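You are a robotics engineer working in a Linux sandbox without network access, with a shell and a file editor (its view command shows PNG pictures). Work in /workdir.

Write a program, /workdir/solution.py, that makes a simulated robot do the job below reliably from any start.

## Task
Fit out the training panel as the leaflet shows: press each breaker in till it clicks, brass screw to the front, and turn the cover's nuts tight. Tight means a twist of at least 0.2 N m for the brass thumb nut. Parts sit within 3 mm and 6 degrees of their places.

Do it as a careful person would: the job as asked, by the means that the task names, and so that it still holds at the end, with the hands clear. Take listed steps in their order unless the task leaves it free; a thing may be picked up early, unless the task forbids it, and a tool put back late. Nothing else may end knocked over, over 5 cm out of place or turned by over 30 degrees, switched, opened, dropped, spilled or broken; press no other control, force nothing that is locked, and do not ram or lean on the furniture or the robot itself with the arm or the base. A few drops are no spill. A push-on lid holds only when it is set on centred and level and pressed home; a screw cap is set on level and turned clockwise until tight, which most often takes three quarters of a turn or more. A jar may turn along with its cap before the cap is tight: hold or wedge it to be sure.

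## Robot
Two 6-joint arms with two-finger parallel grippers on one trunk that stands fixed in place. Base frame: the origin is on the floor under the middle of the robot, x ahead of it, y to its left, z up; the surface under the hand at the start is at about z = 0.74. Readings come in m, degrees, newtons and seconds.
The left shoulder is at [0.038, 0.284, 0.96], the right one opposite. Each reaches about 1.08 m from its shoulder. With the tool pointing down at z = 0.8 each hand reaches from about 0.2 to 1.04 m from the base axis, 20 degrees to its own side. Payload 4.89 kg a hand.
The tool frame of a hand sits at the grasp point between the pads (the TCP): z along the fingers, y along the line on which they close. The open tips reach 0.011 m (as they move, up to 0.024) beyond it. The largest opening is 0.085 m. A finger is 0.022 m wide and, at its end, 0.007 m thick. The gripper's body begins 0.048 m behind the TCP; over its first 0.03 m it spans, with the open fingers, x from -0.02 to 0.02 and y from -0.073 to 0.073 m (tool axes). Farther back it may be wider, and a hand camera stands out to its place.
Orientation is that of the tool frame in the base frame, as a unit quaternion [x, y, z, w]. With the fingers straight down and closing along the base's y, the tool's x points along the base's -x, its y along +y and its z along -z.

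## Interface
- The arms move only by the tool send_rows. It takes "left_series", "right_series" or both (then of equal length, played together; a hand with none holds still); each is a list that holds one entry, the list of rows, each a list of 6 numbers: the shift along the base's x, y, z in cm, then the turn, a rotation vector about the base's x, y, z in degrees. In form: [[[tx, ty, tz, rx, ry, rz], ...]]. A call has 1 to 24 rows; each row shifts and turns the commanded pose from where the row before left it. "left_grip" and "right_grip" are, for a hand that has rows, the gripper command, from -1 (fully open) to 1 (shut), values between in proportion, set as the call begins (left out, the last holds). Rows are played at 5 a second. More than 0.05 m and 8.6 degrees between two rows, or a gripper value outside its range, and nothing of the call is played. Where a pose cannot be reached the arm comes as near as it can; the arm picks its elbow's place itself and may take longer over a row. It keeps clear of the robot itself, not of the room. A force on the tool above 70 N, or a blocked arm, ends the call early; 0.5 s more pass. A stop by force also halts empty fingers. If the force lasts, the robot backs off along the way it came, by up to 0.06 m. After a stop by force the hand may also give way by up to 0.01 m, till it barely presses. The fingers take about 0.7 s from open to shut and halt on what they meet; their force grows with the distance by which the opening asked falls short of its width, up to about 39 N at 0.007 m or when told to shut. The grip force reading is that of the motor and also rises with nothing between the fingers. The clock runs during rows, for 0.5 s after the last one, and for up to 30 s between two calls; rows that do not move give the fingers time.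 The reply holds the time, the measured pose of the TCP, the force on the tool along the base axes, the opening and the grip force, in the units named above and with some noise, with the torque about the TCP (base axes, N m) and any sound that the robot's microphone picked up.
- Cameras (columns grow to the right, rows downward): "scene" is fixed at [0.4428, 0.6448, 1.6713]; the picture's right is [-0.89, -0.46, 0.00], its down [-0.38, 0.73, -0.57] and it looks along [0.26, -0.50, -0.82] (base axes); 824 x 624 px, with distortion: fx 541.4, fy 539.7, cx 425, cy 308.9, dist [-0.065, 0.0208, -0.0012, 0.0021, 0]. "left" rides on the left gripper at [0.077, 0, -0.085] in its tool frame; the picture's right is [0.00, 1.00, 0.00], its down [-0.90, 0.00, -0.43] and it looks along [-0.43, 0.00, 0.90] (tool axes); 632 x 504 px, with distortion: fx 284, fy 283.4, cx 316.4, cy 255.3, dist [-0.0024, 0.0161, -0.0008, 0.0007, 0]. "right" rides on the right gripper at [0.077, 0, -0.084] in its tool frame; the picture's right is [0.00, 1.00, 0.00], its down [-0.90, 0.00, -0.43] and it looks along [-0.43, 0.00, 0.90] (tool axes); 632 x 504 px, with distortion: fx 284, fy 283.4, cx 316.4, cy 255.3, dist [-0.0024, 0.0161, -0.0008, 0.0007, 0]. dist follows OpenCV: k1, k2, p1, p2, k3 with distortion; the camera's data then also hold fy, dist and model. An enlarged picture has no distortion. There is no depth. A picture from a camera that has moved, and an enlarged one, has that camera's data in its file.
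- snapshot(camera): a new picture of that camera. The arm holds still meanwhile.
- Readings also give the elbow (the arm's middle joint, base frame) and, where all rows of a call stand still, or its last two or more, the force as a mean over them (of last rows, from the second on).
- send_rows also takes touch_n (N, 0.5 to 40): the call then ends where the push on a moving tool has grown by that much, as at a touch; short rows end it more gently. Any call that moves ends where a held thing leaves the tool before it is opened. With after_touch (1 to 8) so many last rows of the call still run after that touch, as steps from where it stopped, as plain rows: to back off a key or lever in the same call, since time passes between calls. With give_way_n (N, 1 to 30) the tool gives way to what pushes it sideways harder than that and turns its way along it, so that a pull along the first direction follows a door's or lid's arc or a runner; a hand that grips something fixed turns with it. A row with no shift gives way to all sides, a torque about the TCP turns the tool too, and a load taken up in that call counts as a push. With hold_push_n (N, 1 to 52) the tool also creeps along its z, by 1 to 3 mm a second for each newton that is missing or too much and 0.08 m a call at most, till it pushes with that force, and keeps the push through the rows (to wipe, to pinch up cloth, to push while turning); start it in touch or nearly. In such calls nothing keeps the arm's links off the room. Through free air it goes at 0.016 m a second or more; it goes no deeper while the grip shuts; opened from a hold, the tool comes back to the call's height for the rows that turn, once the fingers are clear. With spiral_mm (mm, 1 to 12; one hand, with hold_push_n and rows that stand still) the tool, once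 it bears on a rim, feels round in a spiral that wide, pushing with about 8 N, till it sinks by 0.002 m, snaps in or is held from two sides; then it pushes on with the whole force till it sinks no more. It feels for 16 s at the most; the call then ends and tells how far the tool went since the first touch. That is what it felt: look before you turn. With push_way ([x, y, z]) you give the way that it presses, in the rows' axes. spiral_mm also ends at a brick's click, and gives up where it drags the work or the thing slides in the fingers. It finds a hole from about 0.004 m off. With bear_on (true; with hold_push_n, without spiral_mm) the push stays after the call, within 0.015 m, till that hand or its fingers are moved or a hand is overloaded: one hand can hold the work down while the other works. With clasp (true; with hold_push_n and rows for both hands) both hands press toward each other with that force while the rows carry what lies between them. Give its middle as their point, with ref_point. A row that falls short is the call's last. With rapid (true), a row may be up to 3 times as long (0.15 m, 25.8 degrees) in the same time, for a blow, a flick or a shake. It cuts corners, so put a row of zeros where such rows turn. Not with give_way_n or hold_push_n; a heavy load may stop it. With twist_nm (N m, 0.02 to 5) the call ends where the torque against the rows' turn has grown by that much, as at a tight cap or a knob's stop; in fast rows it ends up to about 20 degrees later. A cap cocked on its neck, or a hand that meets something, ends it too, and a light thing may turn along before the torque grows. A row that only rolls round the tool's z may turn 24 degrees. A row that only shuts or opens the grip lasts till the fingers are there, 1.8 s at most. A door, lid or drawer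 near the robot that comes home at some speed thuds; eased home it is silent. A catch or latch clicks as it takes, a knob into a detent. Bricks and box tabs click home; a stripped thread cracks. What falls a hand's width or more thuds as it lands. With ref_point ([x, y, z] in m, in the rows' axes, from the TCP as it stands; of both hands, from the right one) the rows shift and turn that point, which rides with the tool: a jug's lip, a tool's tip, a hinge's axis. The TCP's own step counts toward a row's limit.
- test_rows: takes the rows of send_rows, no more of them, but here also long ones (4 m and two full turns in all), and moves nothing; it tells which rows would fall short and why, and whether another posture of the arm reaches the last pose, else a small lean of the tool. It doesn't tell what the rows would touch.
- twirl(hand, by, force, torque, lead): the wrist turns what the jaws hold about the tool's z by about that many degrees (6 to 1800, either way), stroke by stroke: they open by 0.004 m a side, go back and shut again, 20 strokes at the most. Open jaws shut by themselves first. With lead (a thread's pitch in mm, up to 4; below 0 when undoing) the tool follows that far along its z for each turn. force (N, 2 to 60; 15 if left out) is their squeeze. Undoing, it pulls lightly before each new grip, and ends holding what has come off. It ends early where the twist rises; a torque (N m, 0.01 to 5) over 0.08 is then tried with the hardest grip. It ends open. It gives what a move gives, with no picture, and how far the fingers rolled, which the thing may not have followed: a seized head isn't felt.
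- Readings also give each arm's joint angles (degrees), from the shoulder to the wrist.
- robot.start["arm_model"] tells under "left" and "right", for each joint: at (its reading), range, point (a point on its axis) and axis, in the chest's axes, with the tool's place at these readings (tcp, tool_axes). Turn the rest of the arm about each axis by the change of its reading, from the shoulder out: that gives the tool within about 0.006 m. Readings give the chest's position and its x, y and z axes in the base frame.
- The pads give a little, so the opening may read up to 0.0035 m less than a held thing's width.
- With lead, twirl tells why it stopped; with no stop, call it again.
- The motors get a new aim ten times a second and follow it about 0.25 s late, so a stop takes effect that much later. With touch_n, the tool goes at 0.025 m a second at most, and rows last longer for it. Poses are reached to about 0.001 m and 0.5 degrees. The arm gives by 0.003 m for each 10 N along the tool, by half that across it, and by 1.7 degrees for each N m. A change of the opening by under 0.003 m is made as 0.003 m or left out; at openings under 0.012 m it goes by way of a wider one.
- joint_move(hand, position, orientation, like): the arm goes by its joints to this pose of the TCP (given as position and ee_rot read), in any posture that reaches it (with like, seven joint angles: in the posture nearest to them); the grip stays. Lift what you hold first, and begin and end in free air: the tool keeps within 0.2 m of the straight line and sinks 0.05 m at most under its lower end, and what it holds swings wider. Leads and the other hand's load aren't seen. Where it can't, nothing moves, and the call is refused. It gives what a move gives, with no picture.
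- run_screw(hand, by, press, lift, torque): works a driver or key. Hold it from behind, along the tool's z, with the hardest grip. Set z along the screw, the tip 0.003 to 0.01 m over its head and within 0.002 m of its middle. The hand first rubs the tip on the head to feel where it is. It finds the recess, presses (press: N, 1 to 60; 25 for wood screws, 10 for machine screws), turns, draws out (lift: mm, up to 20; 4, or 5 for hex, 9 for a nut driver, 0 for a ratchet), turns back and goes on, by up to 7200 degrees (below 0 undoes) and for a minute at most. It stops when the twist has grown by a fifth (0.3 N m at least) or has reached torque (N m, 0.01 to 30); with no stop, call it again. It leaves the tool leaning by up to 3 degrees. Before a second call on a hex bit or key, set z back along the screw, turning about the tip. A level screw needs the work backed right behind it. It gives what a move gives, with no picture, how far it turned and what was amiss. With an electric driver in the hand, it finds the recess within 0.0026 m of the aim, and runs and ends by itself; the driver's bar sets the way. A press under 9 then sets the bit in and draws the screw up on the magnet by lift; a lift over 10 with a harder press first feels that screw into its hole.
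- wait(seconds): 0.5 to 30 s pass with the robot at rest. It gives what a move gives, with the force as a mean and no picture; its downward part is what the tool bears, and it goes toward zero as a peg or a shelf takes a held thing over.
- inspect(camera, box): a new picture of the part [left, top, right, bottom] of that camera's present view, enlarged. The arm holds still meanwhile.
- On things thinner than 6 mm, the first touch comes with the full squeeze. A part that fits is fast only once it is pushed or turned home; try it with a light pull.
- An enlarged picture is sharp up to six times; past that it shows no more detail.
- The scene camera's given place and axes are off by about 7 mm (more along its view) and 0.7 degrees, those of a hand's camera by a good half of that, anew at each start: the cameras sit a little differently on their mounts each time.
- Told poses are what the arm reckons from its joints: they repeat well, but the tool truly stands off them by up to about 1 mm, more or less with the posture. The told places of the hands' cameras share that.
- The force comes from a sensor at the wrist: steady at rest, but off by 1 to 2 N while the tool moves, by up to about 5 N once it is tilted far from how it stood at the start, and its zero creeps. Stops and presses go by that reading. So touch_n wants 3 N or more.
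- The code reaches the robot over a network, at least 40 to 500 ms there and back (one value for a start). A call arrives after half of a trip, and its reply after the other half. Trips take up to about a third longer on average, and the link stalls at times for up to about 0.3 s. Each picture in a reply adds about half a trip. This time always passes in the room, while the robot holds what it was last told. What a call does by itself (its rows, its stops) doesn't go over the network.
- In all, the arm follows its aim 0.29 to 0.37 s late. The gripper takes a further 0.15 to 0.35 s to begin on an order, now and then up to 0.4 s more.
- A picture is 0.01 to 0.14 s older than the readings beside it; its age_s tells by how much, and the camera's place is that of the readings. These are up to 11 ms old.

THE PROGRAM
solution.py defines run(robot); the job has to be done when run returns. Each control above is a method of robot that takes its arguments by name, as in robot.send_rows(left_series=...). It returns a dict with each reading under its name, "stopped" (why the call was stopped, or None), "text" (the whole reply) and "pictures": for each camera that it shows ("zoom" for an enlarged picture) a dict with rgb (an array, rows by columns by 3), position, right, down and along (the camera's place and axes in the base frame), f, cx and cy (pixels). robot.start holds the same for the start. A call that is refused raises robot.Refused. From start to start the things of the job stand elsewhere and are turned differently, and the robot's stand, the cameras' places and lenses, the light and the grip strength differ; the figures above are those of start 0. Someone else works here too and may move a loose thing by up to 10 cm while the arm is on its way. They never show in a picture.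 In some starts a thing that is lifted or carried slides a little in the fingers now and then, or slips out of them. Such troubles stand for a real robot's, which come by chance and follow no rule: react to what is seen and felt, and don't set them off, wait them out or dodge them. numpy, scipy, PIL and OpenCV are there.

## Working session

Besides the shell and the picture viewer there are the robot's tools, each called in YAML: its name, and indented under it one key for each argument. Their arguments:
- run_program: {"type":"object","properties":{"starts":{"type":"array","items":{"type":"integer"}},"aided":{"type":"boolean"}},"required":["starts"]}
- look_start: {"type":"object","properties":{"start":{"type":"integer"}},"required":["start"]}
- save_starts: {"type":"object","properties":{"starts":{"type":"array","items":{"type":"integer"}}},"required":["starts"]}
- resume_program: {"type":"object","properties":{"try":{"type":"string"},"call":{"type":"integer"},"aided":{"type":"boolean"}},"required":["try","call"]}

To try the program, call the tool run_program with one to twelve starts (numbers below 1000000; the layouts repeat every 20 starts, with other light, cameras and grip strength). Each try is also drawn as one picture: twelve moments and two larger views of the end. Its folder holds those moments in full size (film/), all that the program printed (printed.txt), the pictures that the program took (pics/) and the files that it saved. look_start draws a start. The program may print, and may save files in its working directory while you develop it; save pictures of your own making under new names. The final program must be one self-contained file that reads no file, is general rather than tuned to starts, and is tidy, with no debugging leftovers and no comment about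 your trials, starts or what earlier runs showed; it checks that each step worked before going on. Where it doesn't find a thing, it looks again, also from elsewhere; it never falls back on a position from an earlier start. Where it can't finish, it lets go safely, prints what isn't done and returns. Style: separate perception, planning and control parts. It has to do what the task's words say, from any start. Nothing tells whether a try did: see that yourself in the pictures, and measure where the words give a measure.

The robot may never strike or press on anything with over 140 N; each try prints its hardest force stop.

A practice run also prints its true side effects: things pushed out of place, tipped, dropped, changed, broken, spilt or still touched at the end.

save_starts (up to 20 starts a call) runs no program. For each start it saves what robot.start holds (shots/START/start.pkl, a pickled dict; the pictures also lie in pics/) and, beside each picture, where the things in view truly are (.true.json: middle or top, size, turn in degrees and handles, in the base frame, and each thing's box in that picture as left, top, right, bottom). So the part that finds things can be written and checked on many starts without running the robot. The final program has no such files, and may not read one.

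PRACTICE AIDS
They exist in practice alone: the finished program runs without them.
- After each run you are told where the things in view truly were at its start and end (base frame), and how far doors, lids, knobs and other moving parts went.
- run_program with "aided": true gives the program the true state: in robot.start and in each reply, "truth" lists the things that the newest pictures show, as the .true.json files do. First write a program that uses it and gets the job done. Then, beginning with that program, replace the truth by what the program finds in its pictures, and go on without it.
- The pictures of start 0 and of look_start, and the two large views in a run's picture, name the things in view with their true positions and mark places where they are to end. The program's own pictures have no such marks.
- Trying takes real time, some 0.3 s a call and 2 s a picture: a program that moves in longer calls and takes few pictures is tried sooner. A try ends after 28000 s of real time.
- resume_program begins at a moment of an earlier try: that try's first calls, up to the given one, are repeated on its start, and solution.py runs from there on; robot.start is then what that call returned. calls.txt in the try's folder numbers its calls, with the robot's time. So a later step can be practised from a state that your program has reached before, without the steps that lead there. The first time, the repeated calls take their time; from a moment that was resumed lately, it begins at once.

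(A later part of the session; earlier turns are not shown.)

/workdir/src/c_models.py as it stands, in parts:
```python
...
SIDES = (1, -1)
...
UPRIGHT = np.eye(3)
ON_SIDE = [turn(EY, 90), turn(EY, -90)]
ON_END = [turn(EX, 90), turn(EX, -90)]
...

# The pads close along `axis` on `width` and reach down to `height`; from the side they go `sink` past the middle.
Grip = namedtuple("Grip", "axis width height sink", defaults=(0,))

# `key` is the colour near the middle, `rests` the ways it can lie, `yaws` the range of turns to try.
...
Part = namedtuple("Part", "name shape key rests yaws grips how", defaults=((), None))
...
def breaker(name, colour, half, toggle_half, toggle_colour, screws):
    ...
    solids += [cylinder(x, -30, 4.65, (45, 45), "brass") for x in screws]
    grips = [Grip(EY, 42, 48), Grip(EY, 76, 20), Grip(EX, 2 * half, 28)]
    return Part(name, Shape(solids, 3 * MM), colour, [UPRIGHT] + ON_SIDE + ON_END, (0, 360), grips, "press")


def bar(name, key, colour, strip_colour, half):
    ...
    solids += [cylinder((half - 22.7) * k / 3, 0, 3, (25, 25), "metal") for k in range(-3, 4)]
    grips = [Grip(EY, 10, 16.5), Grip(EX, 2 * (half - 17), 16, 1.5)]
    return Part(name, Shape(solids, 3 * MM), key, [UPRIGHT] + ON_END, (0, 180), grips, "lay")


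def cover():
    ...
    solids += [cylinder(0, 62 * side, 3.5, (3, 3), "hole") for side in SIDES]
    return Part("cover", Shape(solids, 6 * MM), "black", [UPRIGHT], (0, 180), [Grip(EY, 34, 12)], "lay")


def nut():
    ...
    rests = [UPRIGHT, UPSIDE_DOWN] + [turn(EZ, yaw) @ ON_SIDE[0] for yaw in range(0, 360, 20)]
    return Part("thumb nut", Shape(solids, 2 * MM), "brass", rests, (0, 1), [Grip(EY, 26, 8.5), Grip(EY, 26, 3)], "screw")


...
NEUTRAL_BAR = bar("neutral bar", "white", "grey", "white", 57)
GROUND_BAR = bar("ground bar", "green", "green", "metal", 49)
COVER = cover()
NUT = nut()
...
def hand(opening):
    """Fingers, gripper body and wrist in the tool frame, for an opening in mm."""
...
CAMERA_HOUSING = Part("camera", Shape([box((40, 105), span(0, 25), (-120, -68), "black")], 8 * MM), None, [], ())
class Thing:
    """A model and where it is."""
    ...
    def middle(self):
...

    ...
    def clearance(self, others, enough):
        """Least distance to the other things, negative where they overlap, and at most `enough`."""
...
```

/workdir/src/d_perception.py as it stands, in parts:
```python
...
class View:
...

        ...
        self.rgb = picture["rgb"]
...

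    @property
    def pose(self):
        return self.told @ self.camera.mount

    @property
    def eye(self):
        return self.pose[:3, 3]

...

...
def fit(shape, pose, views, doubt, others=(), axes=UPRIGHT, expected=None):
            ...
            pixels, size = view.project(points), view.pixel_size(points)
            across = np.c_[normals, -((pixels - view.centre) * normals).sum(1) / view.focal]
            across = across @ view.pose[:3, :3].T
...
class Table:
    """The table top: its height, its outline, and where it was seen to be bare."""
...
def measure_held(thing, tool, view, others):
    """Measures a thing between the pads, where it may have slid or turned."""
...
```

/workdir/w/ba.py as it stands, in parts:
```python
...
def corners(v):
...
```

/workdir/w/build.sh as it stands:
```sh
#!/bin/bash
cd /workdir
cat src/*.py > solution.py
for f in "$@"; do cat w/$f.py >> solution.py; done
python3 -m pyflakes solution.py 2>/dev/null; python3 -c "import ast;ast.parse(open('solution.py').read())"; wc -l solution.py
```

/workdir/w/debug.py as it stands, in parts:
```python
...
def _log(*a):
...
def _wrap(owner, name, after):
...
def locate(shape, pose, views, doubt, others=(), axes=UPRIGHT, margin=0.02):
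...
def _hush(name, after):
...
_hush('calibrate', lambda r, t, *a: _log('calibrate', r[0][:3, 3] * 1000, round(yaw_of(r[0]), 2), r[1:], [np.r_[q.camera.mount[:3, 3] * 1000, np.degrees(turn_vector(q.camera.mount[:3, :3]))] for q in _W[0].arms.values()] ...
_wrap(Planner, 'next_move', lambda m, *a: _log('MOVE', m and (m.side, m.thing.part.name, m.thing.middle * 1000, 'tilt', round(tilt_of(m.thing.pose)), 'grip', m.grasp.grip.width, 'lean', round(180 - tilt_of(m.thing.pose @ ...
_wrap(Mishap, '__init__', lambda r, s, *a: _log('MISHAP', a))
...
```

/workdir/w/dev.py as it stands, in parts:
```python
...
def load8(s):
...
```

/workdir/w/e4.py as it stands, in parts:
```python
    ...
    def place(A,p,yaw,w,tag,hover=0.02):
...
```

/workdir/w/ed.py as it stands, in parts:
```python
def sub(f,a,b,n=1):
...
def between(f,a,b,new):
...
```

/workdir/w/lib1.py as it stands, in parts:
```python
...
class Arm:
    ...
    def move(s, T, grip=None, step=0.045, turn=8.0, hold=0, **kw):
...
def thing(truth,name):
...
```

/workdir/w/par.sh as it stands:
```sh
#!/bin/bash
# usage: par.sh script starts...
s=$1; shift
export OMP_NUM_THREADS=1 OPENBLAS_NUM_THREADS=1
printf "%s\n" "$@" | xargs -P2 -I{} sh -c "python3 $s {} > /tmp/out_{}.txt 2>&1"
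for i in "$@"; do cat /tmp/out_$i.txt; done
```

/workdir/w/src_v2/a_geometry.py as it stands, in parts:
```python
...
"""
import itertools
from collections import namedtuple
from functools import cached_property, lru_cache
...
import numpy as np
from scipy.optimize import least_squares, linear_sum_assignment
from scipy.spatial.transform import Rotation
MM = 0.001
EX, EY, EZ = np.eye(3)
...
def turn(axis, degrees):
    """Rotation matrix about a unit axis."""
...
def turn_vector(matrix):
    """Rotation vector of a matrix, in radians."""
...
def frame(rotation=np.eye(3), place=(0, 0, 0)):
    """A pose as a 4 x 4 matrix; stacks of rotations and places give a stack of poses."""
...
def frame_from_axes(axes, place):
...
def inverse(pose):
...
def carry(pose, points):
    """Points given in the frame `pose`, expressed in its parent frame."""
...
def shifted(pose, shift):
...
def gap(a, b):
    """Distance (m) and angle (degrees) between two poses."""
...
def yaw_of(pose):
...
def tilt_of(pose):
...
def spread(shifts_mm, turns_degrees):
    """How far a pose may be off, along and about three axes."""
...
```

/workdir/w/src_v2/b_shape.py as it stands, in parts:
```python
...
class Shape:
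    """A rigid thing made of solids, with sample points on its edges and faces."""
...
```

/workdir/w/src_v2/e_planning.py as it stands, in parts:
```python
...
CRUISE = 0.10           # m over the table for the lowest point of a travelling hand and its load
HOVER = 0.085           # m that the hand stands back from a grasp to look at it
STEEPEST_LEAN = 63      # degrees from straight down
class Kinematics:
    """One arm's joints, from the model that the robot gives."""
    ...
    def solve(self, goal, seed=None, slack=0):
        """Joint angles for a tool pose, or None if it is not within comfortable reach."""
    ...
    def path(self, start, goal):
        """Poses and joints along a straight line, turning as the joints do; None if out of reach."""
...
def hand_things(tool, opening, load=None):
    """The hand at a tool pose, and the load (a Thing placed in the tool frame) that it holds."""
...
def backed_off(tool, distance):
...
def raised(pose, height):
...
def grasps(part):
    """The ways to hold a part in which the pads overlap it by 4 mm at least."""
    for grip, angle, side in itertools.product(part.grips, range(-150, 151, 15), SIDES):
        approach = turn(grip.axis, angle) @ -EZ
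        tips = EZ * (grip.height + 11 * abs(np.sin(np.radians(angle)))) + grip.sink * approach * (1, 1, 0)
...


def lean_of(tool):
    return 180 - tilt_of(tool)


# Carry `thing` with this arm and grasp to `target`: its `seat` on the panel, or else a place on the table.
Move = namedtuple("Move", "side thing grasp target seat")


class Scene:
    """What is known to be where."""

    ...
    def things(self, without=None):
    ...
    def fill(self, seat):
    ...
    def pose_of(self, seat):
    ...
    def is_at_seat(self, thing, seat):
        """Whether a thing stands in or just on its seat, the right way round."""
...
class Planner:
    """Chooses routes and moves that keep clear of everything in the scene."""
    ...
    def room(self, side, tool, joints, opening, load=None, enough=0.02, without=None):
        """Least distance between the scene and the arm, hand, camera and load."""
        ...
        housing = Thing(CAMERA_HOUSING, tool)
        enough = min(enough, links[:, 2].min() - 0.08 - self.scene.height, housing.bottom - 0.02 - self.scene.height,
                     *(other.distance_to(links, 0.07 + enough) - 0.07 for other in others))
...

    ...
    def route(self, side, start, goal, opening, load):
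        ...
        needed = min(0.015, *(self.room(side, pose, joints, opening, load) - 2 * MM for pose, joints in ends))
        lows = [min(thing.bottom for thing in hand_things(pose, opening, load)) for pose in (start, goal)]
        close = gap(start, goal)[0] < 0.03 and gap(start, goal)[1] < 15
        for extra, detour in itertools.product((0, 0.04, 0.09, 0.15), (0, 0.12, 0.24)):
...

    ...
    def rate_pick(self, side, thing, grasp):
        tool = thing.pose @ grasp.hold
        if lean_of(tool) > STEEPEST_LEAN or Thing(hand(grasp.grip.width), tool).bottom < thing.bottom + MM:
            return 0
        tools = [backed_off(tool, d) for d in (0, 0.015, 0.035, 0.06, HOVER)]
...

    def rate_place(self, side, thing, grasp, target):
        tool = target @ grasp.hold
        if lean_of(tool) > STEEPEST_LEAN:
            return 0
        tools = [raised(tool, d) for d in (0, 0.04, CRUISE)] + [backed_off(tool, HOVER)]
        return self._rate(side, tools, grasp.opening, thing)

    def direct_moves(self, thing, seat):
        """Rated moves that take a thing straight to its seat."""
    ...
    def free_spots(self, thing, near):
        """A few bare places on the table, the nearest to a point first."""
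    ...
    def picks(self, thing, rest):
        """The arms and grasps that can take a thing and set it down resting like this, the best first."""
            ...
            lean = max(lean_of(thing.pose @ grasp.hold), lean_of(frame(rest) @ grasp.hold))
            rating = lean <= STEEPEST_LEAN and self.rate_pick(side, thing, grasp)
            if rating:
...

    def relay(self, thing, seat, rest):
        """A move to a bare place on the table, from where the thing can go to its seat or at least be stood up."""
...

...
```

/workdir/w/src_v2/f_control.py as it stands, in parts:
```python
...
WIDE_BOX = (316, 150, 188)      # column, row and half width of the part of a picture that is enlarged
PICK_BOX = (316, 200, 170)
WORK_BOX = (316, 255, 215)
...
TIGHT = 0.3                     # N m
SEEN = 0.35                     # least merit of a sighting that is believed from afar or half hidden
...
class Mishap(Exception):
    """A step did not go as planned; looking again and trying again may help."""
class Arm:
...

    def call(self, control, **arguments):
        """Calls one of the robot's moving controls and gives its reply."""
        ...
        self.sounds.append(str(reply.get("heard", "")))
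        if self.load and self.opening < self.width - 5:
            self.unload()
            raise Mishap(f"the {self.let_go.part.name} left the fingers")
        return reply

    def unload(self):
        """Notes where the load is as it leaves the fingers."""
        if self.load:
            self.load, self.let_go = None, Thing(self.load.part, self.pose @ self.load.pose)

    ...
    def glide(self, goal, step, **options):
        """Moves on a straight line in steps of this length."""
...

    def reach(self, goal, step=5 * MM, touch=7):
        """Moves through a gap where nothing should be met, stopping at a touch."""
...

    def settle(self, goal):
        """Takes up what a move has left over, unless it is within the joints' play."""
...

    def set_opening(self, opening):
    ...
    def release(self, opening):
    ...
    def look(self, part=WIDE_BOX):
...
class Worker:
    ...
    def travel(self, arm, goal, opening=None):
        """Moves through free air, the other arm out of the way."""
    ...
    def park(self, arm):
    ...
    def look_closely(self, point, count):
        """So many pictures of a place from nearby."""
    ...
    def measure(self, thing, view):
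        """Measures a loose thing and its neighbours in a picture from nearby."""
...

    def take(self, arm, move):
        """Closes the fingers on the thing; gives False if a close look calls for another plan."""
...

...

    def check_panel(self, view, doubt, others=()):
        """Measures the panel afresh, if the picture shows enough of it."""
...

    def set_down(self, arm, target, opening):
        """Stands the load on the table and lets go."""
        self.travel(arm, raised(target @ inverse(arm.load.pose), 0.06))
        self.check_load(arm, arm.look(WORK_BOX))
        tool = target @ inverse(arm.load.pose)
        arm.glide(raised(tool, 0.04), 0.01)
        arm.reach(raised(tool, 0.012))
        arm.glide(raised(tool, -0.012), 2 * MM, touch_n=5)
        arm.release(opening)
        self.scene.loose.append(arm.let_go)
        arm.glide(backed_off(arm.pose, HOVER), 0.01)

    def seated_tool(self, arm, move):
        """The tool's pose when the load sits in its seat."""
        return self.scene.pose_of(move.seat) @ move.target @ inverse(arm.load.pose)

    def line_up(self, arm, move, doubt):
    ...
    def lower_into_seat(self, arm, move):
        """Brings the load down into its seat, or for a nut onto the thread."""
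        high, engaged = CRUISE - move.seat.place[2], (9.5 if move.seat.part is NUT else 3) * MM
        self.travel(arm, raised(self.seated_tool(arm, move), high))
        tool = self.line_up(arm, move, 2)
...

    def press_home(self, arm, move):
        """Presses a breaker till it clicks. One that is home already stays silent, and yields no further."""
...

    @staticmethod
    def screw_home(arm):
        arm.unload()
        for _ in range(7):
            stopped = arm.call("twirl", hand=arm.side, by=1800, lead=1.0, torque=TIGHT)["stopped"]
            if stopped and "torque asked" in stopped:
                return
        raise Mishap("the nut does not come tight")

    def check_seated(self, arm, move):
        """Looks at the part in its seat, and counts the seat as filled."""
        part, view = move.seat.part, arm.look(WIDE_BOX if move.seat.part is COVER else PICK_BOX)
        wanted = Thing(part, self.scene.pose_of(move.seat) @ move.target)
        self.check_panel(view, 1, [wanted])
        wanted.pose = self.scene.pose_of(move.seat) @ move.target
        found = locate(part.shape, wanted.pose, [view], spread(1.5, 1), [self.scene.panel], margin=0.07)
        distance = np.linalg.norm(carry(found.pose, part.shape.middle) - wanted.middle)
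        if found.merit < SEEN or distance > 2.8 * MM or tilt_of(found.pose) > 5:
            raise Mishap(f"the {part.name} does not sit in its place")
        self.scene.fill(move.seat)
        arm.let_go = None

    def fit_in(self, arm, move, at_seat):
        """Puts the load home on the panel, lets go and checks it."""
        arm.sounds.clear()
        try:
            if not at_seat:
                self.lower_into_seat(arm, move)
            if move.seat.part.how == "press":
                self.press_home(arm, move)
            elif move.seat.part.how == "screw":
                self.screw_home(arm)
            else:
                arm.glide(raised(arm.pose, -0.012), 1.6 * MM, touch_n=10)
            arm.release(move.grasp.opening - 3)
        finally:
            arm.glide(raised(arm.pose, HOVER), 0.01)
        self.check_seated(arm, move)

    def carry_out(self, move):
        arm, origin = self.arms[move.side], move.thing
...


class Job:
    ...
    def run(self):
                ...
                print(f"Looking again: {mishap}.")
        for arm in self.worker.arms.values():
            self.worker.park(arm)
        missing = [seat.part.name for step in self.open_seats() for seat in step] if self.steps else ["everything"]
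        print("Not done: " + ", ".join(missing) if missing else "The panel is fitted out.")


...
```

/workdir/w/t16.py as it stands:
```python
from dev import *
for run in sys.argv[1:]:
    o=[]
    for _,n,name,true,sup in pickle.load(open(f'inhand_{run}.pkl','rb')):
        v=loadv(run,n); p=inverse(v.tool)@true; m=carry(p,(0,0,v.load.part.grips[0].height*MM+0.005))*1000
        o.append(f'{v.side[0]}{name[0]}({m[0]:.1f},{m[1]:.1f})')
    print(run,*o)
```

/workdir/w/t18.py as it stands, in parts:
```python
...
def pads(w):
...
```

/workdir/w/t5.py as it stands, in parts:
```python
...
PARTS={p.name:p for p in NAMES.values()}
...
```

```bash
cd /workdir/w && ./par.sh t1.py 14 15 16 0 1 4 5 6 10 13 >/dev/null; TOPPLE=1 ./par.sh t5.py 14 15 16 | cut -c1-900; cat > t19.py <<'E'
from dev import *
from collections import Counter
s=int(sys.argv[1]); name=sys.argv[2]
V,cams,tr,st=load8(s); K,M=pickle.load(open(f'/tmp/k{s}.pkl','rb'))
chest=frame_from_axes(st['chest axes'],st['chest position']); sc=Scene(); pl=Planner(sc,{k:Kinematics(st['arm_model'][k],chest) for k in ('left','right')})
T=[Thing(PARTS[n],p) for n,p in K]; sc.panel,sc.leaflet,sc.loose=T[0],T[1],T[2:]; sc.table=Table(V['survey'],0.74)
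rng=np.random.default_rng(s)
for t in sc.loose:
    if t.part in (NEUTRAL_BAR,GROUND_BAR,NUT):
        R=turn(EZ,yaw_of(t.pose)+rng.normal()*10)@(t.part.rests[1+rng.integers(2)]); m=t.middle; m[2]=t.bottom+np.ptp(t.shape.corners@R[2])/2
        t.pose=frame(R,m-R@t.shape.middle)
for t in sc.loose:
    if t.part.name.startswith(name):
        print(t.middle,t.pose[:3,2])
        for g in grasps(t.part):
            tool=t.pose@g.hold
            if lean_of(tool)<63 and Thing(hand(g.grip.width),tool).bottom>t.bottom+MM and abs(tool[2,1])<0.1:
                j=pl.kinematics['left'].solve(tool); H=hand_things(tool,g.opening)[0]; C=Thing(CAMERA_HOUSING,tool)
                print(g.grip.width,g.grip.height,'lean',round(lean_of(tool)),'up',round(lean_of(g.hold)),'cam',np.sign(tool[2,0]),'ik',j is not None,'housing',round((C.bottom-.76)*1000),[(o.part.name[:4],round(min(H.clearance([o],.01),C.clearance([o],.01))*1000,1)) for o in sc.things(t) if min(H.clearance([o],.01),C.clearance([o],.01))<.003],round(pl.rate_pick('left',t,g),1))
E
python3 t19.py 14 neu; python3 t19.py 16 thu | head -50
```

```text
14 12s l:gro(g64 l30>60 t0 0.58,0.14)[15,18] l:gro[18,13] NONE neutral bar r:mai(g53.0 l0>0 t0 0.58,0.00)[16,12] l:mai[5,8] r:red[11,9] r:blu[12,12] r:yel[11,11] r:blu[12,11] r:red[8,7] r:red[10,9] r:blu[10,9] r:yel(g42 l0>0 t90 0.57,-0.22)[10,11] r:yel(g42 l45>45 t0 0.60,-0.12)[12,16] r:yel[8,10] l:cov[14,14] l:thu(g26 l30>60 t90 0.90,0.09)[14,24] r:thu(g26 l60>30 t0 0.62,0.04)[30,26] l:thu[22,12] l:thu(g26 l30>60 t90 0.90,0.09)[10,24] r:thu(g26 l60>30 t0 0.62,0.04)[36,26] r:thu[10,5]
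15 136s r:neu(g80 l30>60 t0 0.44,-0.04)[23,19] l:neu[16,8] l:gro(g64 l30>60 t0 0.42,0.18)[14,24] l:gro[18,8] r:mai[14,23] l:red[21,23] r:blu[11,32] r:yel[30,32] r:blu[30,32] r:red[30,32] r:yel[30,32] r:blu[30,32] r:red(g42 l45>45 t0 0.52,-0.14)[34,24] r:red[8,16] l:cov[13,13] l:thu(g26 l30>60 t90 0.45,-0.11)[12,35] l:thu(g26 l0>0 t90 0.69,0.14)[22,7] r:thu(g26 l0>0 t90 0.45,-0.11)[12,7] l:thu(g26 l0>0 t90 0.71,0.12)[2,4] r:thu(g26 l0>0 t90 0.45,-0.11)[2,2] l:thu(g26 l0>0 t90 0.71,0.12)[2,2] r:thu(g26 l0>0 t90 0.45,-0.11)[2,2] l:thu(g26 l0>0 t90 0.71,0.12)[2,2] r:thu(g26 l0>0 t90 0.45,-0.11)[2,2] l:thu(g26 l0>0 t90 0.71,0.12)[2,2] r:thu(g26 l0>0 t90 0.45,-0.11)[2,2] l:thu(g26 l0>0 t90 0.71,0.12)[2,2] r:thu(g26 l0>0 t90 0.45,-0.11)[2,2] l:thu(g26 l0>0 t90 0.71,0.12)[2,2] r:thu(g26 l0>0 t90 0.45,-0.11)[2,2] l:thu(g26 l0>0 t90 0.71,0.12)[2,2] r:thu(g26 l0>0 t90 0.45,-0.11)[2,2] l:thu(g26 l0>
16 12s r:neu(g80 l30>60 t0 0.56,0.12)[23,19] l:neu[13,24] l:gro(g64 l30>60 t0 0.58,0.04)[9,34] l:gro[18,8] r:mai(g42 l0>0 t90 0.53,-0.08)[30,13] l:mai(g42 l30>60 t0 0.56,0.02)[13,29] l:mai[10,20] r:red[10,11] r:blu[12,14] r:yel[11,13] r:blu[12,13] r:red[8,9] r:red[10,11] r:yel[11,12] r:blu[10,11] l:cov[14,16] l:thu(g26 l30>60 t90 0.60,0.11)[17,21] r:thu(g26 l30>60 t0 0.58,0.04)[10,17] r:thu[20,13] l:thu(g26 l30>60 t90 0.60,0.11)[22,21] r:thu(g26 l30>60 t0 0.56,0.04)[27,17] r:thu[20,8]
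[0.752 0.335 0.757] [-0.231  0.973  0.   ]
80 16 lean 30 up 60 cam -1.0 ik True housing 13 [('cove', np.float64(-3.3))] 0
80 16 lean 30 up 60 cam 1.0 ik True housing 85 [('cove', np.float64(-3.3))] 0
80 16 lean 15 up 75 cam -1.0 ik True housing 46 [('cove', np.float64(-3.3))] 0
80 16 lean 15 up 75 cam 1.0 ik True housing 84 [('cove', np.float64(-3.3))] 0
80 16 lean 0 up 90 cam 0.0 ik True housing 76 [('cove', np.float64(-3.3))] 0
80 16 lean 0 up 90 cam 0.0 ik True housing 76 [('cove', np.float64(-3.3))] 0
80 16 lean 15 up 105 cam 1.0 ik True housing 84 [('cove', np.float64(-2.6))] 0
80 16 lean 15 up 105 cam -1.0 ik True housing 46 [('cove', np.float64(-2.6))] 0
80 16 lean 30 up 120 cam 1.0 ik True housing 85 [('cove', np.float64(-0.7))] 0
80 16 lean 30 up 120 cam -1.0 ik True housing 13 [('cove', np.float64(-0.7))] 0
[0.879 0.21  0.76 ] [ 0. -0. -1.]
26 8.5 lean 30 up 150 cam 1.0 ik True housing 96 [] 16.4
26 8.5 lean 30 up 150 cam 1.0 ik True housing 96 [] 16.4
26 8.5 lean 30 up 150 cam 1.0 ik True housing 96 [] 16.3
26 8.5 lean 30 up 150 cam 1.0 ik True housing 96 [] 16.5
26 8.5 lean 30 up 150 cam 1.0 ik True housing 96 [] 15.4
26 8.5 lean 30 up 150 cam 1.0 ik False housing 96 [] 0
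26 8.5 lean 30 up 150 cam -1.0 ik True housing 23 [] 17.7
26 8.5 lean 30 up 150 cam -1.0 ik True housing 23 [] 17.6
26 8.5 lean 30 up 150 cam -1.0 ik True housing 23 [] 16.9
26 8.5 lean 30 up 150 cam -1.0 ik True housing 23 [] 16.5
26 8.5 lean 30 up 150 cam -1.0 ik True housing 23 [] 14.8
26 8.5 lean 30 up 150 cam -1.0 ik False housing 23 [] 0
26 8.5 lean 30 up 150 cam -1.0 ik False housing 23 [] 0
26 8.5 lean 30 up 150 cam -1.0 ik False housing 23 [] 0
26 8.5 lean 30 up 150 cam -1.0 ik False housing 23 [('leaf', np.float64(-19.5))] 0
26 8.5 lean 30 up 150 cam -1.0 ik True housing 23 [] 0
26 8.5 lean 30 up 150 cam -1.0 ik True housing 23 [] 16.6
26 8.5 lean 30 up 150 cam -1.0 ik True housing 23 [] 14.3
26 8.5 lean 30 up 150 cam 1.0 ik False housing 96 [] 0
26 8.5 lean 30 up 150 cam 1.0 ik False housing 96 [] 0
26 8.5 lean 30 up 150 cam 1.0 ik False housing 96 [] 0
26 8.5 lean 30 up 150 cam 1.0 ik True housing 96 [] 0
26 8.5 lean 30 up 150 cam 1.0 ik True housing 96 [] 16.4
26 8.5 lean 30 up 150 cam 1.0 ik True housing 96 [] 16.3
26 3 lean 45 up 135 cam 1.0 ik False housing 93 [] 0
26 3 lean 45 up 135 cam 1.0 ik True housing 93 [] 16.2
26 3 lean 45 up 135 cam 1.0 ik True housing 93 [] 14.3
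26 3 lean 45 up 135 cam 1.0 ik True housing 93 [] 16.1
26 3 lean 45 up 135 cam 1.0 ik True housing 93 [] 0
26 3 lean 45 up 135 cam 1.0 ik False housing 93 [] 0
26 3 lean 45 up 135 cam -1.0 ik True housing -10 [('grou', np.float64(-9.4)), ('neut', np.float64(-2.4))] 0
26 3 lean 45 up 135 cam -1.0 ik True housing -10 [('cove', np.float64(-6.4)), ('neut', np.float64(-2.5))] 0
26 3 lean 45 up 135 cam -1.0 ik True housing -10 [('cove', np.float64(-17.3))] 0
26 3 lean 45 up 135 cam -1.0 ik True housing -10 [] 0
26 3 lean 45 up 135 cam -1.0 ik True housing -10 [('cove', np.float64(-6.5))] 0
26 3 lean 45 up 135 cam -1.0 ik False housing -10 [] 0
26 3 lean 45 up 135 cam -1.0 ik False housing -10 [] 0
26 3 lean 45 up 135 cam -1.0 ik False housing -10 [('leaf', np.float64(-0.1))] 0
26 3 lean 45 up 135 cam -1.0 ik False housing -10 [('leaf', np.float64(-20.2))] 0
26 3 lean 45 up 135 cam -1.0 ik False housing -10 [('leaf', np.float64(-2.9))] 0
26 3 lean 45 up 135 cam -1.0 ik True housing -10 [('pane', np.float64(-1.1))] 0
26 3 lean 45 up 135 cam -1.0 ik True housing -10 [('pane', np.float64(-8.5))] 0
26 3 lean 45 up 135 cam 1.0 ik False housing 93 [] 0
26 3 lean 45 up 135 cam 1.0 ik False housing 93 [('leaf', np.float64(0.6))] 0
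26 3 lean 45 up 135 cam 1.0 ik False housing 93 [('leaf', np.float64(-20.2))] 0
26 3 lean 45 up 135 cam 1.0 ik False housing 93 [] 0
26 3 lean 45 up 135 cam 1.0 ik True housing 93 [] 16.1
26 3 lean 45 up 135 cam 1.0 ik True housing 93 [] 14.6
[0.81 0.21 0.76] [ 0. -0. -1.]
```

```bash
cd /workdir/w && cat > /tmp/e.py <<'E'
import sys; sys.path.insert(0,'/workdir/w')
from ed import *
sub('c','''# The pads close along `axis` on `width` and reach down to `height`; from the side they go `sink` past the middle.
Grip = namedtuple("Grip", "axis width height sink", defaults=(0,))
''','''# The pads close along `axis` on `width`. They come along `way` till their tips are at `point`;
# coming from the side instead, they go `sink` past it.
Grip = namedtuple("Grip", "axis width point sink way", defaults=(0, -EZ))
''')
sub('c','[Grip(EY, 42, 48), Grip(EY, 76, 20), Grip(EX, 2 * half, 28)]','[Grip(EY, 42, 48 * EZ), Grip(EY, 76, 20 * EZ), Grip(EX, 2 * half, 28 * EZ)]')
sub('c','''    grips = [Grip(EY, 10, 16.5), Grip(EX, 2 * (half - 17), 16, 1.5)]
''','''    grips = [Grip(EY, 10, 16.5 * EZ), Grip(EX, 2 * (half - 16), 16 * EZ, 1.5)]
    grips += [Grip(EZ, 25.5, 12.5 * EZ + 3 * side * EY, 0, side * EY) for side in SIDES]
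''')
sub('c','[Grip(EY, 34, 12)]','[Grip(EY, 34, 12 * EZ)]')
sub('c','''    return Part("thumb nut", Shape(solids, 2 * MM), "brass", rests, (0, 1), [Grip(EY, 26, 8.5), Grip(EY, 26, 3)], "screw")''','''    grips = [Grip(EY, 26, 8.5 * EZ), Grip(EY, 26, 3 * EZ)]
    return Part("thumb nut", Shape(solids, 2 * MM), "brass", rests, (0, 1), grips, "screw")''')
between('e','        approach = turn(grip.axis, angle) @ -EZ','        across =','''        approach = turn(grip.axis, angle) @ grip.way
        sideways = approach - (approach @ grip.way) * grip.way
        tips = grip.point - 11 * np.linalg.norm(sideways) * grip.way + grip.sink * sideways
''')
sub('e','''def lean_of(tool):
    return 180 - tilt_of(tool)
''','''def lean_of(tool):
    return 180 - tilt_of(tool)


def can_hold(thing, grasp):
    """Whether this grasp keeps hand and camera off the surface that the thing rests on."""
    tool, floor = thing.pose @ grasp.hold, thing.bottom + MM
    return (lean_of(tool) <= STEEPEST_LEAN and Thing(hand(grasp.grip.width), tool).bottom > floor
            and Thing(CAMERA_HOUSING, tool).bottom > floor + 0.018)
''')
sub('e','''        if lean_of(tool) > STEEPEST_LEAN or Thing(hand(grasp.grip.width), tool).bottom < thing.bottom + MM:
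''','''        if not can_hold(thing, grasp):
''')
sub('e','''        if lean_of(tool) > STEEPEST_LEAN:
            return 0
        tools = [raised''','''        tools = [raised''')
sub('e','''            rating = lean <= STEEPEST_LEAN and self.rate_pick(side, thing, grasp)''','''            rating = can_hold(Thing(thing.part, frame(rest)), grasp) and self.rate_pick(side, thing, grasp)''')
sub('e','''housing.bottom - 0.02 - self.scene.height''','''housing.bottom - 0.015 - self.scene.height''')
E
python3 /tmp/e.py; sed -i 's/grips\[0\].height/grips[0].point[2]/' t16.py; sed -i 's/g.grip.height/g.grip.point/' t19.py;  TOPPLE=1 ./par.sh t5.py 0 1 4 5 6 10 13 14 15 16 | sed -E 's/[lr]:(red|blu|yel|mai|cov)\[[0-9,]*\] //g; s/\[[0-9]*,[0-9]*\]//g' | cut -c1-700
```

```text
0 14s l:neu(g82 l0>0 t90 0.67,0.24) l:neu(g82 l30>60 t0 0.64,0.24) l:neu l:gro(g25.5 l0>0 t90 0.67,0.25) r:gro(g66 l30>60 t0 0.56,0.20) l:gro r:blu(g42 l0>0 t0 0.60,-0.06) r:red(g25.0 l0>0 t0 0.60,-0.06) r:red(g42 l45>45 t0 0.60,-0.04) r:yel(g42 l30>60 t0 0.60,-0.06) r:blu(g25.0 l0>0 t0 0.60,-0.06) l:thu(g26 l30>60 t90 0.67,0.25) r:thu(g26 l30>60 t0 0.66,0.24) l:thu l:thu(g26 l30>60 t90 0.67,0.25) r:thu(g26 l30>60 t0 0.66,0.24) l:thu
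1 10s l:neu(g82 l30>60 t0 0.50,0.28) l:neu l:gro(g66 l30>60 t0 0.52,0.16) l:gro r:blu(g42 l45>45 t0 0.54,-0.02) r:blu(g42 l45>45 t0 0.90,-0.24) l:thu(g26 l0>0 t90 0.55,0.25) r:thu(g26 l30>60 t0 0.50,0.16) l:thu l:thu(g26 l30>60 t90 0.50,0.11) l:thu(g26 l30>60 t0 0.50,0.12) r:thu
4 10s r:neu(g82 l30>60 t0 0.44,0.16) r:neu l:gro(g25.5 l0>0 t90 0.76,0.15) r:gro(g66 l30>60 t0 0.44,0.14) r:gro l:thu(g26 l0>0 t90 0.75,0.13) l:thu(g26 l30>60 t0 0.72,0.12) l:thu l:thu(g26 l30>60 t90 0.53,0.15) l:thu(g26 l60>30 t0 0.62,0.14) r:thu
5 9s l:neu(g82 l30>60 t0 0.62,0.12) l:neu r:gro(g66 l30>60 t0 0.54,0.14) r:gro r:blu(g42 l45>45 t0 0.42,-0.52) l:thu(g26 l0>0 t90 0.63,0.13) r:thu(g26 l30>60 t0 0.54,0.14) r:thu l:thu(g26 l0>0 t90 0.63,0.13) r:thu(g26 l30>60 t0 0.54,0.14) l:thu
6 10s l:neu(g82 l30>30 t90 0.59,0.18) l:neu(g82 l30>60 t0 0.56,0.10) r:neu l:gro(g66 l30>60 t0 0.60,0.18) l:gro r:red(g25.0 l0>0 t0 0.58,-0.14) r:yel(g42 l30>60 t0 0.58,-0.14) r:blu(g42 l45>45 t0 0.58,-0.14) l:thu(g26 l30>60 t90 0.57,0.15) r:thu(g26 l30>60 t0 0.56,0.12) l:thu l:thu(g26 l30>60 t90 0.57,0.15) r:thu(g26 l30>60 t0 0.54,0.04) l:thu
10 9s r:gro(g66 l30>60 t0 0.42,0.26) r:gro r:neu(g82 l30>30 t90 0.41,0.25) l:neu(g82 l30>60 t0 0.44,-0.06) l:neu r:red(g42 l45>45 t0 0.50,-0.06) r:blu(g42 l45>45 t0 0.50,-0.06) l:thu(g26 l30>60 t90 0.47,0.27) r:thu(g26 l30>60 t0 0.42,0.18) l:thu l:thu(g26 l0>0 t90 0.65,0.21) l:thu(g26 l30>60 t0 0.66,0.18) r:thu
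13 8s r:neu(g82 l30>60 t0 0.46,0.06) r:neu l:gro(g66 l30>60 t0 0.46,0.04) l:gro r:blu(g42 l30>60 t0 0.44,-0.16) l:thu(g26 l0>0 t90 0.81,0.21) l:thu(g26 l30>60 t0 0.90,0.28) l:thu l:thu(g26 l30>60 t90 0.44,0.01) r:thu(g26 l60>30 t0 0.44,0.00) r:thu
14 10s l:gro(g66 l30>60 t0 0.58,0.14) l:gro NONE neutral bar r:mai(g53.0 l0>0 t0 0.58,0.00) r:yel(g42 l0>0 t90 0.57,-0.22) r:yel(g42 l45>45 t0 0.60,-0.12) l:thu(g26 l30>60 t90 0.90,0.09) r:thu(g26 l60>30 t0 0.62,0.04) l:thu l:thu(g26 l30>60 t90 0.90,0.09) r:thu(g26 l60>30 t0 0.62,0.04) r:thu
15 10s r:neu(g82 l30>60 t0 0.44,-0.04) l:neu l:gro(g66 l30>60 t0 0.42,0.18) l:gro r:red(g42 l45>45 t0 0.52,-0.14) l:thu(g26 l30>60 t90 0.40,0.07) l:thu(g26 l60>30 t0 0.42,0.00) r:thu l:thu(g26 l0>0 t90 0.48,0.19) l:thu(g26 l30>60 t0 0.66,0.16) r:thu
16 9s r:neu(g82 l30>60 t0 0.56,0.12) l:neu l:gro(g66 l30>60 t0 0.58,0.04) l:gro r:mai(g42 l0>0 t90 0.53,-0.08) l:mai(g42 l30>60 t0 0.56,0.02) l:thu(g26 l30>60 t90 0.60,0.11) r:thu(g26 l30>60 t0 0.58,0.04) r:thu l:thu(g26 l30>60 t90 0.60,0.11) r:thu(g26 l30>60 t0 0.56,0.04) r:thu
```

```bash
cd /workdir/w && cat > /tmp/e.py <<'E'
import sys; sys.path.insert(0,'/workdir/w')
from ed import *
sub('c','''    grips += [Grip(EZ, 25.5, 12.5 * EZ + 3 * side * EY, 0, side * EY) for side in SIDES]
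''','''    grips += [Grip(EZ, 25.5, np.array([x, 3 * side, 12.5]), 0, side * EY) for x in (0, -22, 22) for side in SIDES]
''')
# planner
sub('e','''def can_hold(''','''def swing(load):
    """How far the end of a load would sink if it turned between the pads."""
    return 0.3 * np.abs(carry(load.pose, load.shape.corners)[:, 0]).max() if load else 0


def can_hold(''')
sub('e','''        lows = [min(thing.bottom for thing in hand_things(pose, opening, load)) for pose in (start, goal)]
''','''        lows = [min(thing.bottom for thing in hand_things(pose, opening, load)) - swing(load) for pose in (start, goal)]
''')
between('e','    def relay(self',None,'''    def relay(self, thing, near, rest, is_useful):
        """A move that sets a thing down, resting like this, on a bare and useful place near a point."""
        spots = list(self.free_spots(thing, near))
        lift = np.ptp(thing.shape.corners @ rest[2]) / 2
        rotations = [turn(EZ, yaw) @ rest for yaw in range(0, 360, 30)]
        for spot, (side, grasp) in itertools.product(spots, self.picks(thing, rest)[:8]):
            targets = [frame(rotation, spot + lift * EZ - rotation @ thing.shape.middle) for rotation in rotations]
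            rated = [(self.rate_place(side, thing, grasp, target), target) for target in targets]
            for placing, target in sorted(rated, key=lambda pair: -pair[0])[:3]:
                if placing and is_useful(Thing(thing.part, target)):
                    return Move(side, thing, grasp, target, None)
        return None

    def relays(self, pairs):
        """Moves after which a thing can go to its seat, or else be stood up, or else has more room."""
        for rest in (UPRIGHT, *ON_SIDE, *ON_END):
            for thing, seat in pairs:
                def is_useful(moved):
                    return any(self.direct_moves(moved, seat) if rest is UPRIGHT else self.picks(moved, UPRIGHT))

                if any(np.allclose(rest, possible) for possible in thing.part.rests):
                    yield self.relay(thing, (thing.middle + self.scene.pose_of(seat)[:3, 3]) / 2, rest, is_useful)
        for (thing, _), other in itertools.product(pairs, self.scene.loose):
            if other is not thing and thing.clearance([other], 0.03) < 0.03:
                rest = max(other.part.rests, key=lambda rest: rest[2] @ other.pose[2, :3])
                yield self.relay(other, other.middle, rest, lambda moved: thing.clearance([moved], 0.06) >= 0.06)

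    def next_move(self, seats):
        """The best move toward filling one of these seats, or None."""
        pairs = [(thing, seat) for seat in seats for thing in self.scene.loose if thing.part is seat.part]
        pairs = [pair for pair in pairs if self.scene.is_at_seat(*pair)] or pairs
        for seat in seats:
            rated = [move for thing, goal in pairs if goal is seat for move in self.direct_moves(thing, seat)]
            if rated:
                return max(rated, key=lambda move: move[0])[1]
        return next(filter(None, self.relays(pairs)), None)


''')
# control
sub('f','''        if self.load and self.opening < self.width - 5:
            self.unload()
            raise Mishap(f"the {self.let_go.part.name} left the fingers")
''','''        if self.load and self.opening < max(self.width - 5, 3):
            name, self.width = self.load.part.name, self.opening
            if self.opening < 3 or "left the tool" in (reply["stopped"] or ""):
                self.unload()
            raise Mishap(f"the {name} slipped from the grip")
''')
between('f','    def reach(self','    def settle','''    def feel_way(self, goal):
        """Moves through a gap, stopping at a touch; tells whether it got there."""
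        return any(not self.glide(goal, 5 * MM, touch_n=7) for _ in range(2)) or gap(self.pose, goal)[0] < 2.5 * MM

    def reach(self, goal):
        if not self.feel_way(goal):
            raise Mishap(f"the {self.side} hand met something on its way")

''')
between('f','    def take(self','    def check_panel','''    @staticmethod
    def close_on(arm, thing, grasp):
        """Brings the fingers round a thing and shuts them. Where they have little room, they feel to either side."""
        tool = thing.pose @ grasp.hold
        for aside in (0, 2.5, -2.5) if grasp.opening < grasp.grip.width + 8 else (0,):
            goal = shifted(tool, aside * MM * tool[:3, 1])
            arm.reach(backed_off(goal, 0.02))
            arm.settle(backed_off(goal, 0.02))
            if arm.feel_way(goal):
                arm.set_opening(0)
                if abs(arm.opening - grasp.grip.width + 0.5) < 3.5:
                    return
                break
        raise Mishap(f"the fingers did not close on the {thing.part.name}")

    def take(self, arm, move):
        """Takes hold of the thing; gives False if a close look calls for another plan."""
        thing, grasp = move.thing, move.grasp
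        hover = backed_off(thing.pose @ grasp.hold, HOVER)
        self.travel(arm, hover, grasp.opening)
        self.measure(thing, arm.look(PICK_BOX))
        tool = thing.pose @ grasp.hold
        distance, angle = gap(backed_off(tool, HOVER), hover)
        if distance > 0.025 or angle > 15 or not self.planner.rate_pick(arm.side, thing, grasp):
            return False
        arm.glide(backed_off(tool, HOVER - 0.015), 0.01)
        try:
            self.close_on(arm, thing, grasp)
        except Mishap:
            arm.set_opening(grasp.opening)
            arm.glide(backed_off(tool, HOVER), 0.01)
            arm.let_go = thing
            raise
        arm.load, arm.width, arm.let_go = Thing(thing.part, inverse(grasp.hold)), arm.opening, None
        self.scene.loose.remove(thing)
        return True

    def check_load(self, arm, view):
        """Measures how the part sits in the fingers."""
        found = measure_held(arm.held, arm.pose, view, self.scene.things())
        if found.support < 0.6:
            raise Mishap(f"the {arm.load.part.name} is not seen in the fingers")
        arm.load.pose = inverse(arm.pose) @ found.pose

''')
sub('f','''    def call(self, control''','''    @property
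    def held(self):
        """The load, placed in the base frame."""
        return Thing(self.load.part, self.pose @ self.load.pose)

    def call(self, control''')
sub('f','None, Thing(self.load.part, self.pose @ self.load.pose)','None, self.held')
between('f','    def set_down(self','    def seated_tool','''    def set_down(self, arm, target, opening):
        """Stands the load on the table and lets go; if the way there fails, on whatever is beneath it."""
        try:
            self.travel(arm, raised(target @ inverse(arm.load.pose), 0.06))
            self.check_load(arm, arm.look(WORK_BOX))
            tool = target @ inverse(arm.load.pose)
            arm.glide(raised(tool, 0.04), 0.01)
            arm.reach(raised(tool, 0.012))
        finally:
            if arm.load:
                arm.glide(raised(arm.pose, self.scene.height - arm.held.bottom - 0.012), 2 * MM, touch_n=5)
                arm.release(opening)
                self.scene.loose.append(arm.let_go)
                arm.glide(backed_off(arm.pose, HOVER), 0.01)

''')
sub('f','''        high, engaged = CRUISE - move.seat.place[2], (9.5 if move.seat.part is NUT else 3) * MM
''','''        high = CRUISE + swing(arm.load) - move.seat.place[2]
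        engaged = (9.5 if move.seat.part is NUT else 3) * MM
''')
between('f','''    @staticmethod
    def screw_home''','    def carry_out','''    def square_up(self, arm, move):
        """Takes a nut anew, on its thread, if it has slid in the fingers."""
        square = inverse(move.grasp.hold)
        square[1, 3] = arm.load.pose[1, 3]
        distance, angle = gap(square, arm.load.pose)
        if distance > 3 * MM or angle > 4:
            tool = frame((self.scene.pose_of(move.seat) @ move.target)[:3, :3], arm.held.pose[:3, 3]) @ inverse(square)
            arm.release(move.grasp.opening)
            arm.reach(tool)

    def screw_home(self, arm, move):
        """Turns the nut until it resists with the torque asked for."""
        self.square_up(arm, move)
        arm.unload()
        for _ in range(7):
            stopped = arm.call("twirl", hand=arm.side, by=1800, lead=1.0, torque=TIGHT)["stopped"]
            if stopped and "torque asked" in stopped:
                return
        raise Mishap("the nut does not come tight")

    def is_seated(self, move, view):
        """Whether a picture shows the part in its seat."""
        part, scene = move.seat.part, self.scene
        self.check_panel(view, 1, [Thing(part, scene.pose_of(move.seat) @ move.target)])
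        wanted = Thing(part, scene.pose_of(move.seat) @ move.target)
        found = locate(part.shape, wanted.pose, [view], spread(1.5, 1), [scene.panel], margin=0.07)
        distance = np.linalg.norm(carry(found.pose, part.shape.middle) - wanted.middle)
        return found.merit > SEEN and distance < 2.8 * MM and tilt_of(found.pose) < 5

    def check_seated(self, arm, move):
        """Looks at the part in its seat, from elsewhere too if need be, and counts the seat as filled."""
        if not self.is_seated(move, arm.look(WIDE_BOX if move.seat.part is COVER else PICK_BOX)):
            views = self.look_closely(carry(self.scene.pose_of(move.seat), move.seat.part.shape.middle), 2)
            if not views or not all(self.is_seated(move, view) for view in views):
                raise Mishap(f"the {move.seat.part.name} does not sit in its place")
        self.scene.fill(move.seat)
        arm.let_go = None

    def fit_in(self, arm, move, at_seat):
        """Puts the load home on the panel, lets go and checks it."""
        arm.sounds.clear()
        try:
            if not at_seat:
                self.lower_into_seat(arm, move)
            if move.seat.part.how == "press":
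                self.press_home(arm, move)
            elif move.seat.part.how == "screw":
                self.screw_home(arm, move)
            else:
                arm.glide(raised(arm.pose, -0.012), 1.6 * MM, touch_n=10)
            arm.unload()
        finally:
            if not arm.load:
                arm.set_opening(move.grasp.opening - 3)
            arm.glide(raised(arm.pose, HOVER), 0.01)
        self.check_seated(arm, move)

''')
sub('f','''        for arm in self.worker.arms.values():
            self.worker.park(arm)
        missing''','''        for arm in self.worker.arms.values():
            with contextlib.suppress(Mishap):
                self.worker.park(arm)
        missing''')
sub('a','import itertools\n','import contextlib\nimport itertools\n')
sub('a',', linear_sum_assignment','')
sub('debug.py'.join(['w/','']),"""_wrap(Planner, 'next_move'""","""_hush('measure_held', lambda r, t, th, tool, *a: _log('  held', th.part.name, f'support {r.support:.2f} share {r.share:.2f} moved', tool[:3, :3].T @ (carry(r.pose, th.shape.middle) - th.middle) * 1000, np.degrees(tool[:3, :3].T @ turn_vector(r.pose[:3, :3] @ th.pose[:3, :3].T))))
_wrap(Planner, 'next_move'""")
E
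python3 /tmp/e.py; ./build.sh debug; TOPPLE=1 ./par.sh t5.py 0 1 4 5 6 10 13 14 15 16 | sed -E 's/[lr]:(red|blu|yel|mai|cov)\[[0-9]*,[0-9]*\] //g; s/\[[0-9]*,[0-9]*\]//g' | cut -c1-500
```

```text
1786 solution.py
0 19s l:neu(g82 l0>0 t90 0.67,0.24) l:neu(g82 l30>60 t0 0.64,0.24) l:neu l:gro(g25.5 l0>0 t90 0.67,0.25) r:gro(g66 l30>60 t0 0.56,0.20) l:gro r:blu(g42 l0>0 t0 0.60,-0.06) r:red(g25.0 l0>0 t0 0.60,-0.06) r:red(g42 l45>45 t0 0.60,-0.04) r:yel(g42 l30>60 t0 0.60,-0.06) r:blu(g25.0 l0>0 t0 0.60,-0.06) l:thu(g26 l30>60 t90 0.67,0.25) r:thu(g26 l30>60 t0 0.66,0.24) l:thu l:thu(g26 l30>60 t90 0.67,0.25) r:thu(g26 l30>60 t0 0.66,0.24) l:thu
1 12s l:neu(g82 l30>60 t0 0.50,0.28) l:neu l:gro(g66 l30>60 t0 0.52,0.16) l:gro r:blu(g42 l45>45 t0 0.54,-0.02) r:blu(g42 l45>45 t0 0.90,-0.24) l:thu(g26 l15>15 t90 0.82,0.13) l:thu(g26 l30>60 t0 0.80,0.24) l:thu l:thu(g26 l30>60 t90 0.50,0.11) l:thu(g26 l30>60 t0 0.50,0.12) r:thu
4 11s r:neu(g82 l30>60 t0 0.44,0.16) r:neu l:gro(g25.5 l0>0 t90 0.76,0.15) r:gro(g66 l30>60 t0 0.44,0.14) r:gro l:thu(g26 l0>0 t90 0.75,0.13) l:thu(g26 l30>60 t0 0.72,0.12) l:thu l:thu(g26 l30>60 t90 0.53,0.15) l:thu(g26 l60>30 t0 0.62,0.14) r:thu
5 9s l:neu(g82 l30>60 t0 0.62,0.12) l:neu r:gro(g66 l30>60 t0 0.54,0.14) r:gro r:blu(g42 l45>45 t0 0.42,-0.52) l:thu(g26 l0>0 t90 0.63,0.13) r:thu(g26 l30>60 t0 0.54,0.14) r:thu l:thu(g26 l0>0 t90 0.63,0.13) r:thu(g26 l30>60 t0 0.54,0.14) l:thu
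6 11s l:neu(g25.5 l30>30 t90 0.58,0.17) l:neu(g82 l30>60 t0 0.56,0.10) r:neu l:gro(g66 l30>60 t0 0.60,0.18) l:gro r:red(g25.0 l0>0 t0 0.58,-0.14) r:yel(g42 l30>60 t0 0.58,-0.14) r:blu(g42 l45>45 t0 0.58,-0.14) l:thu(g26 l30>60 t90 0.57,0.15) r:thu(g26 l30>60 t0 0.56,0.12) l:thu l:thu(g26 l30>60 t90 0.57,0.15) r:thu(g26 l30>60 t0 0.58,0.14) l:thu
10 10s r:gro(g66 l30>60 t0 0.42,0.26) r:gro r:neu(g82 l30>30 t90 0.41,0.25) l:neu(g82 l30>60 t0 0.44,-0.06) l:neu r:red(g42 l45>45 t0 0.50,-0.06) r:blu(g42 l45>45 t0 0.50,-0.06) l:thu(g26 l30>60 t90 0.47,0.27) r:thu(g26 l30>60 t0 0.42,0.18) l:thu l:thu(g26 l0>0 t90 0.65,0.21) l:thu(g26 l30>60 t0 0.66,0.18) r:thu
13 9s r:neu(g82 l30>60 t0 0.46,0.06) r:neu l:gro(g66 l30>60 t0 0.46,0.04) l:gro r:blu(g42 l30>60 t0 0.44,-0.16) l:thu(g26 l0>0 t90 0.81,0.21) l:thu(g26 l30>60 t0 0.90,0.28) l:thu l:thu(g26 l30>60 t90 0.44,0.01) r:thu(g26 l60>30 t0 0.44,0.00) r:thu
14 11s l:gro(g66 l30>60 t0 0.58,0.14) l:gro NONE neutral bar r:mai(g53.0 l0>0 t0 0.58,0.00) r:yel(g42 l0>0 t90 0.57,-0.22) r:yel(g42 l45>45 t0 0.60,-0.12) l:thu(g26 l30>60 t90 0.90,0.09) r:thu(g26 l60>30 t0 0.62,0.04) l:thu l:thu(g26 l30>60 t90 0.90,0.09) r:thu(g26 l60>30 t0 0.62,0.04) r:thu
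15 13s r:neu(g82 l30>60 t0 0.44,-0.04) l:neu l:gro(g66 l30>60 t0 0.42,0.18) l:gro r:red(g42 l45>45 t0 0.52,-0.14) r:thu(g26 l30>60 t90 0.47,-0.11) l:thu(g26 l30>60 t0 0.46,-0.10) r:thu l:thu(g26 l30>30 t90 0.71,0.15) l:thu(g26 l30>60 t0 0.72,0.12) l:thu
16 9s r:neu(g82 l30>60 t0 0.56,0.12) l:neu l:gro(g66 l30>60 t0 0.58,0.04) l:gro r:mai(g42 l0>0 t90 0.53,-0.08) l:mai(g42 l30>60 t0 0.56,0.02) l:thu(g26 l30>60 t90 0.60,0.11) r:thu(g26 l30>60 t0 0.58,0.04) r:thu l:thu(g26 l30>60 t90 0.60,0.11) r:thu(g26 l30>60 t0 0.56,0.04) r:thu
```

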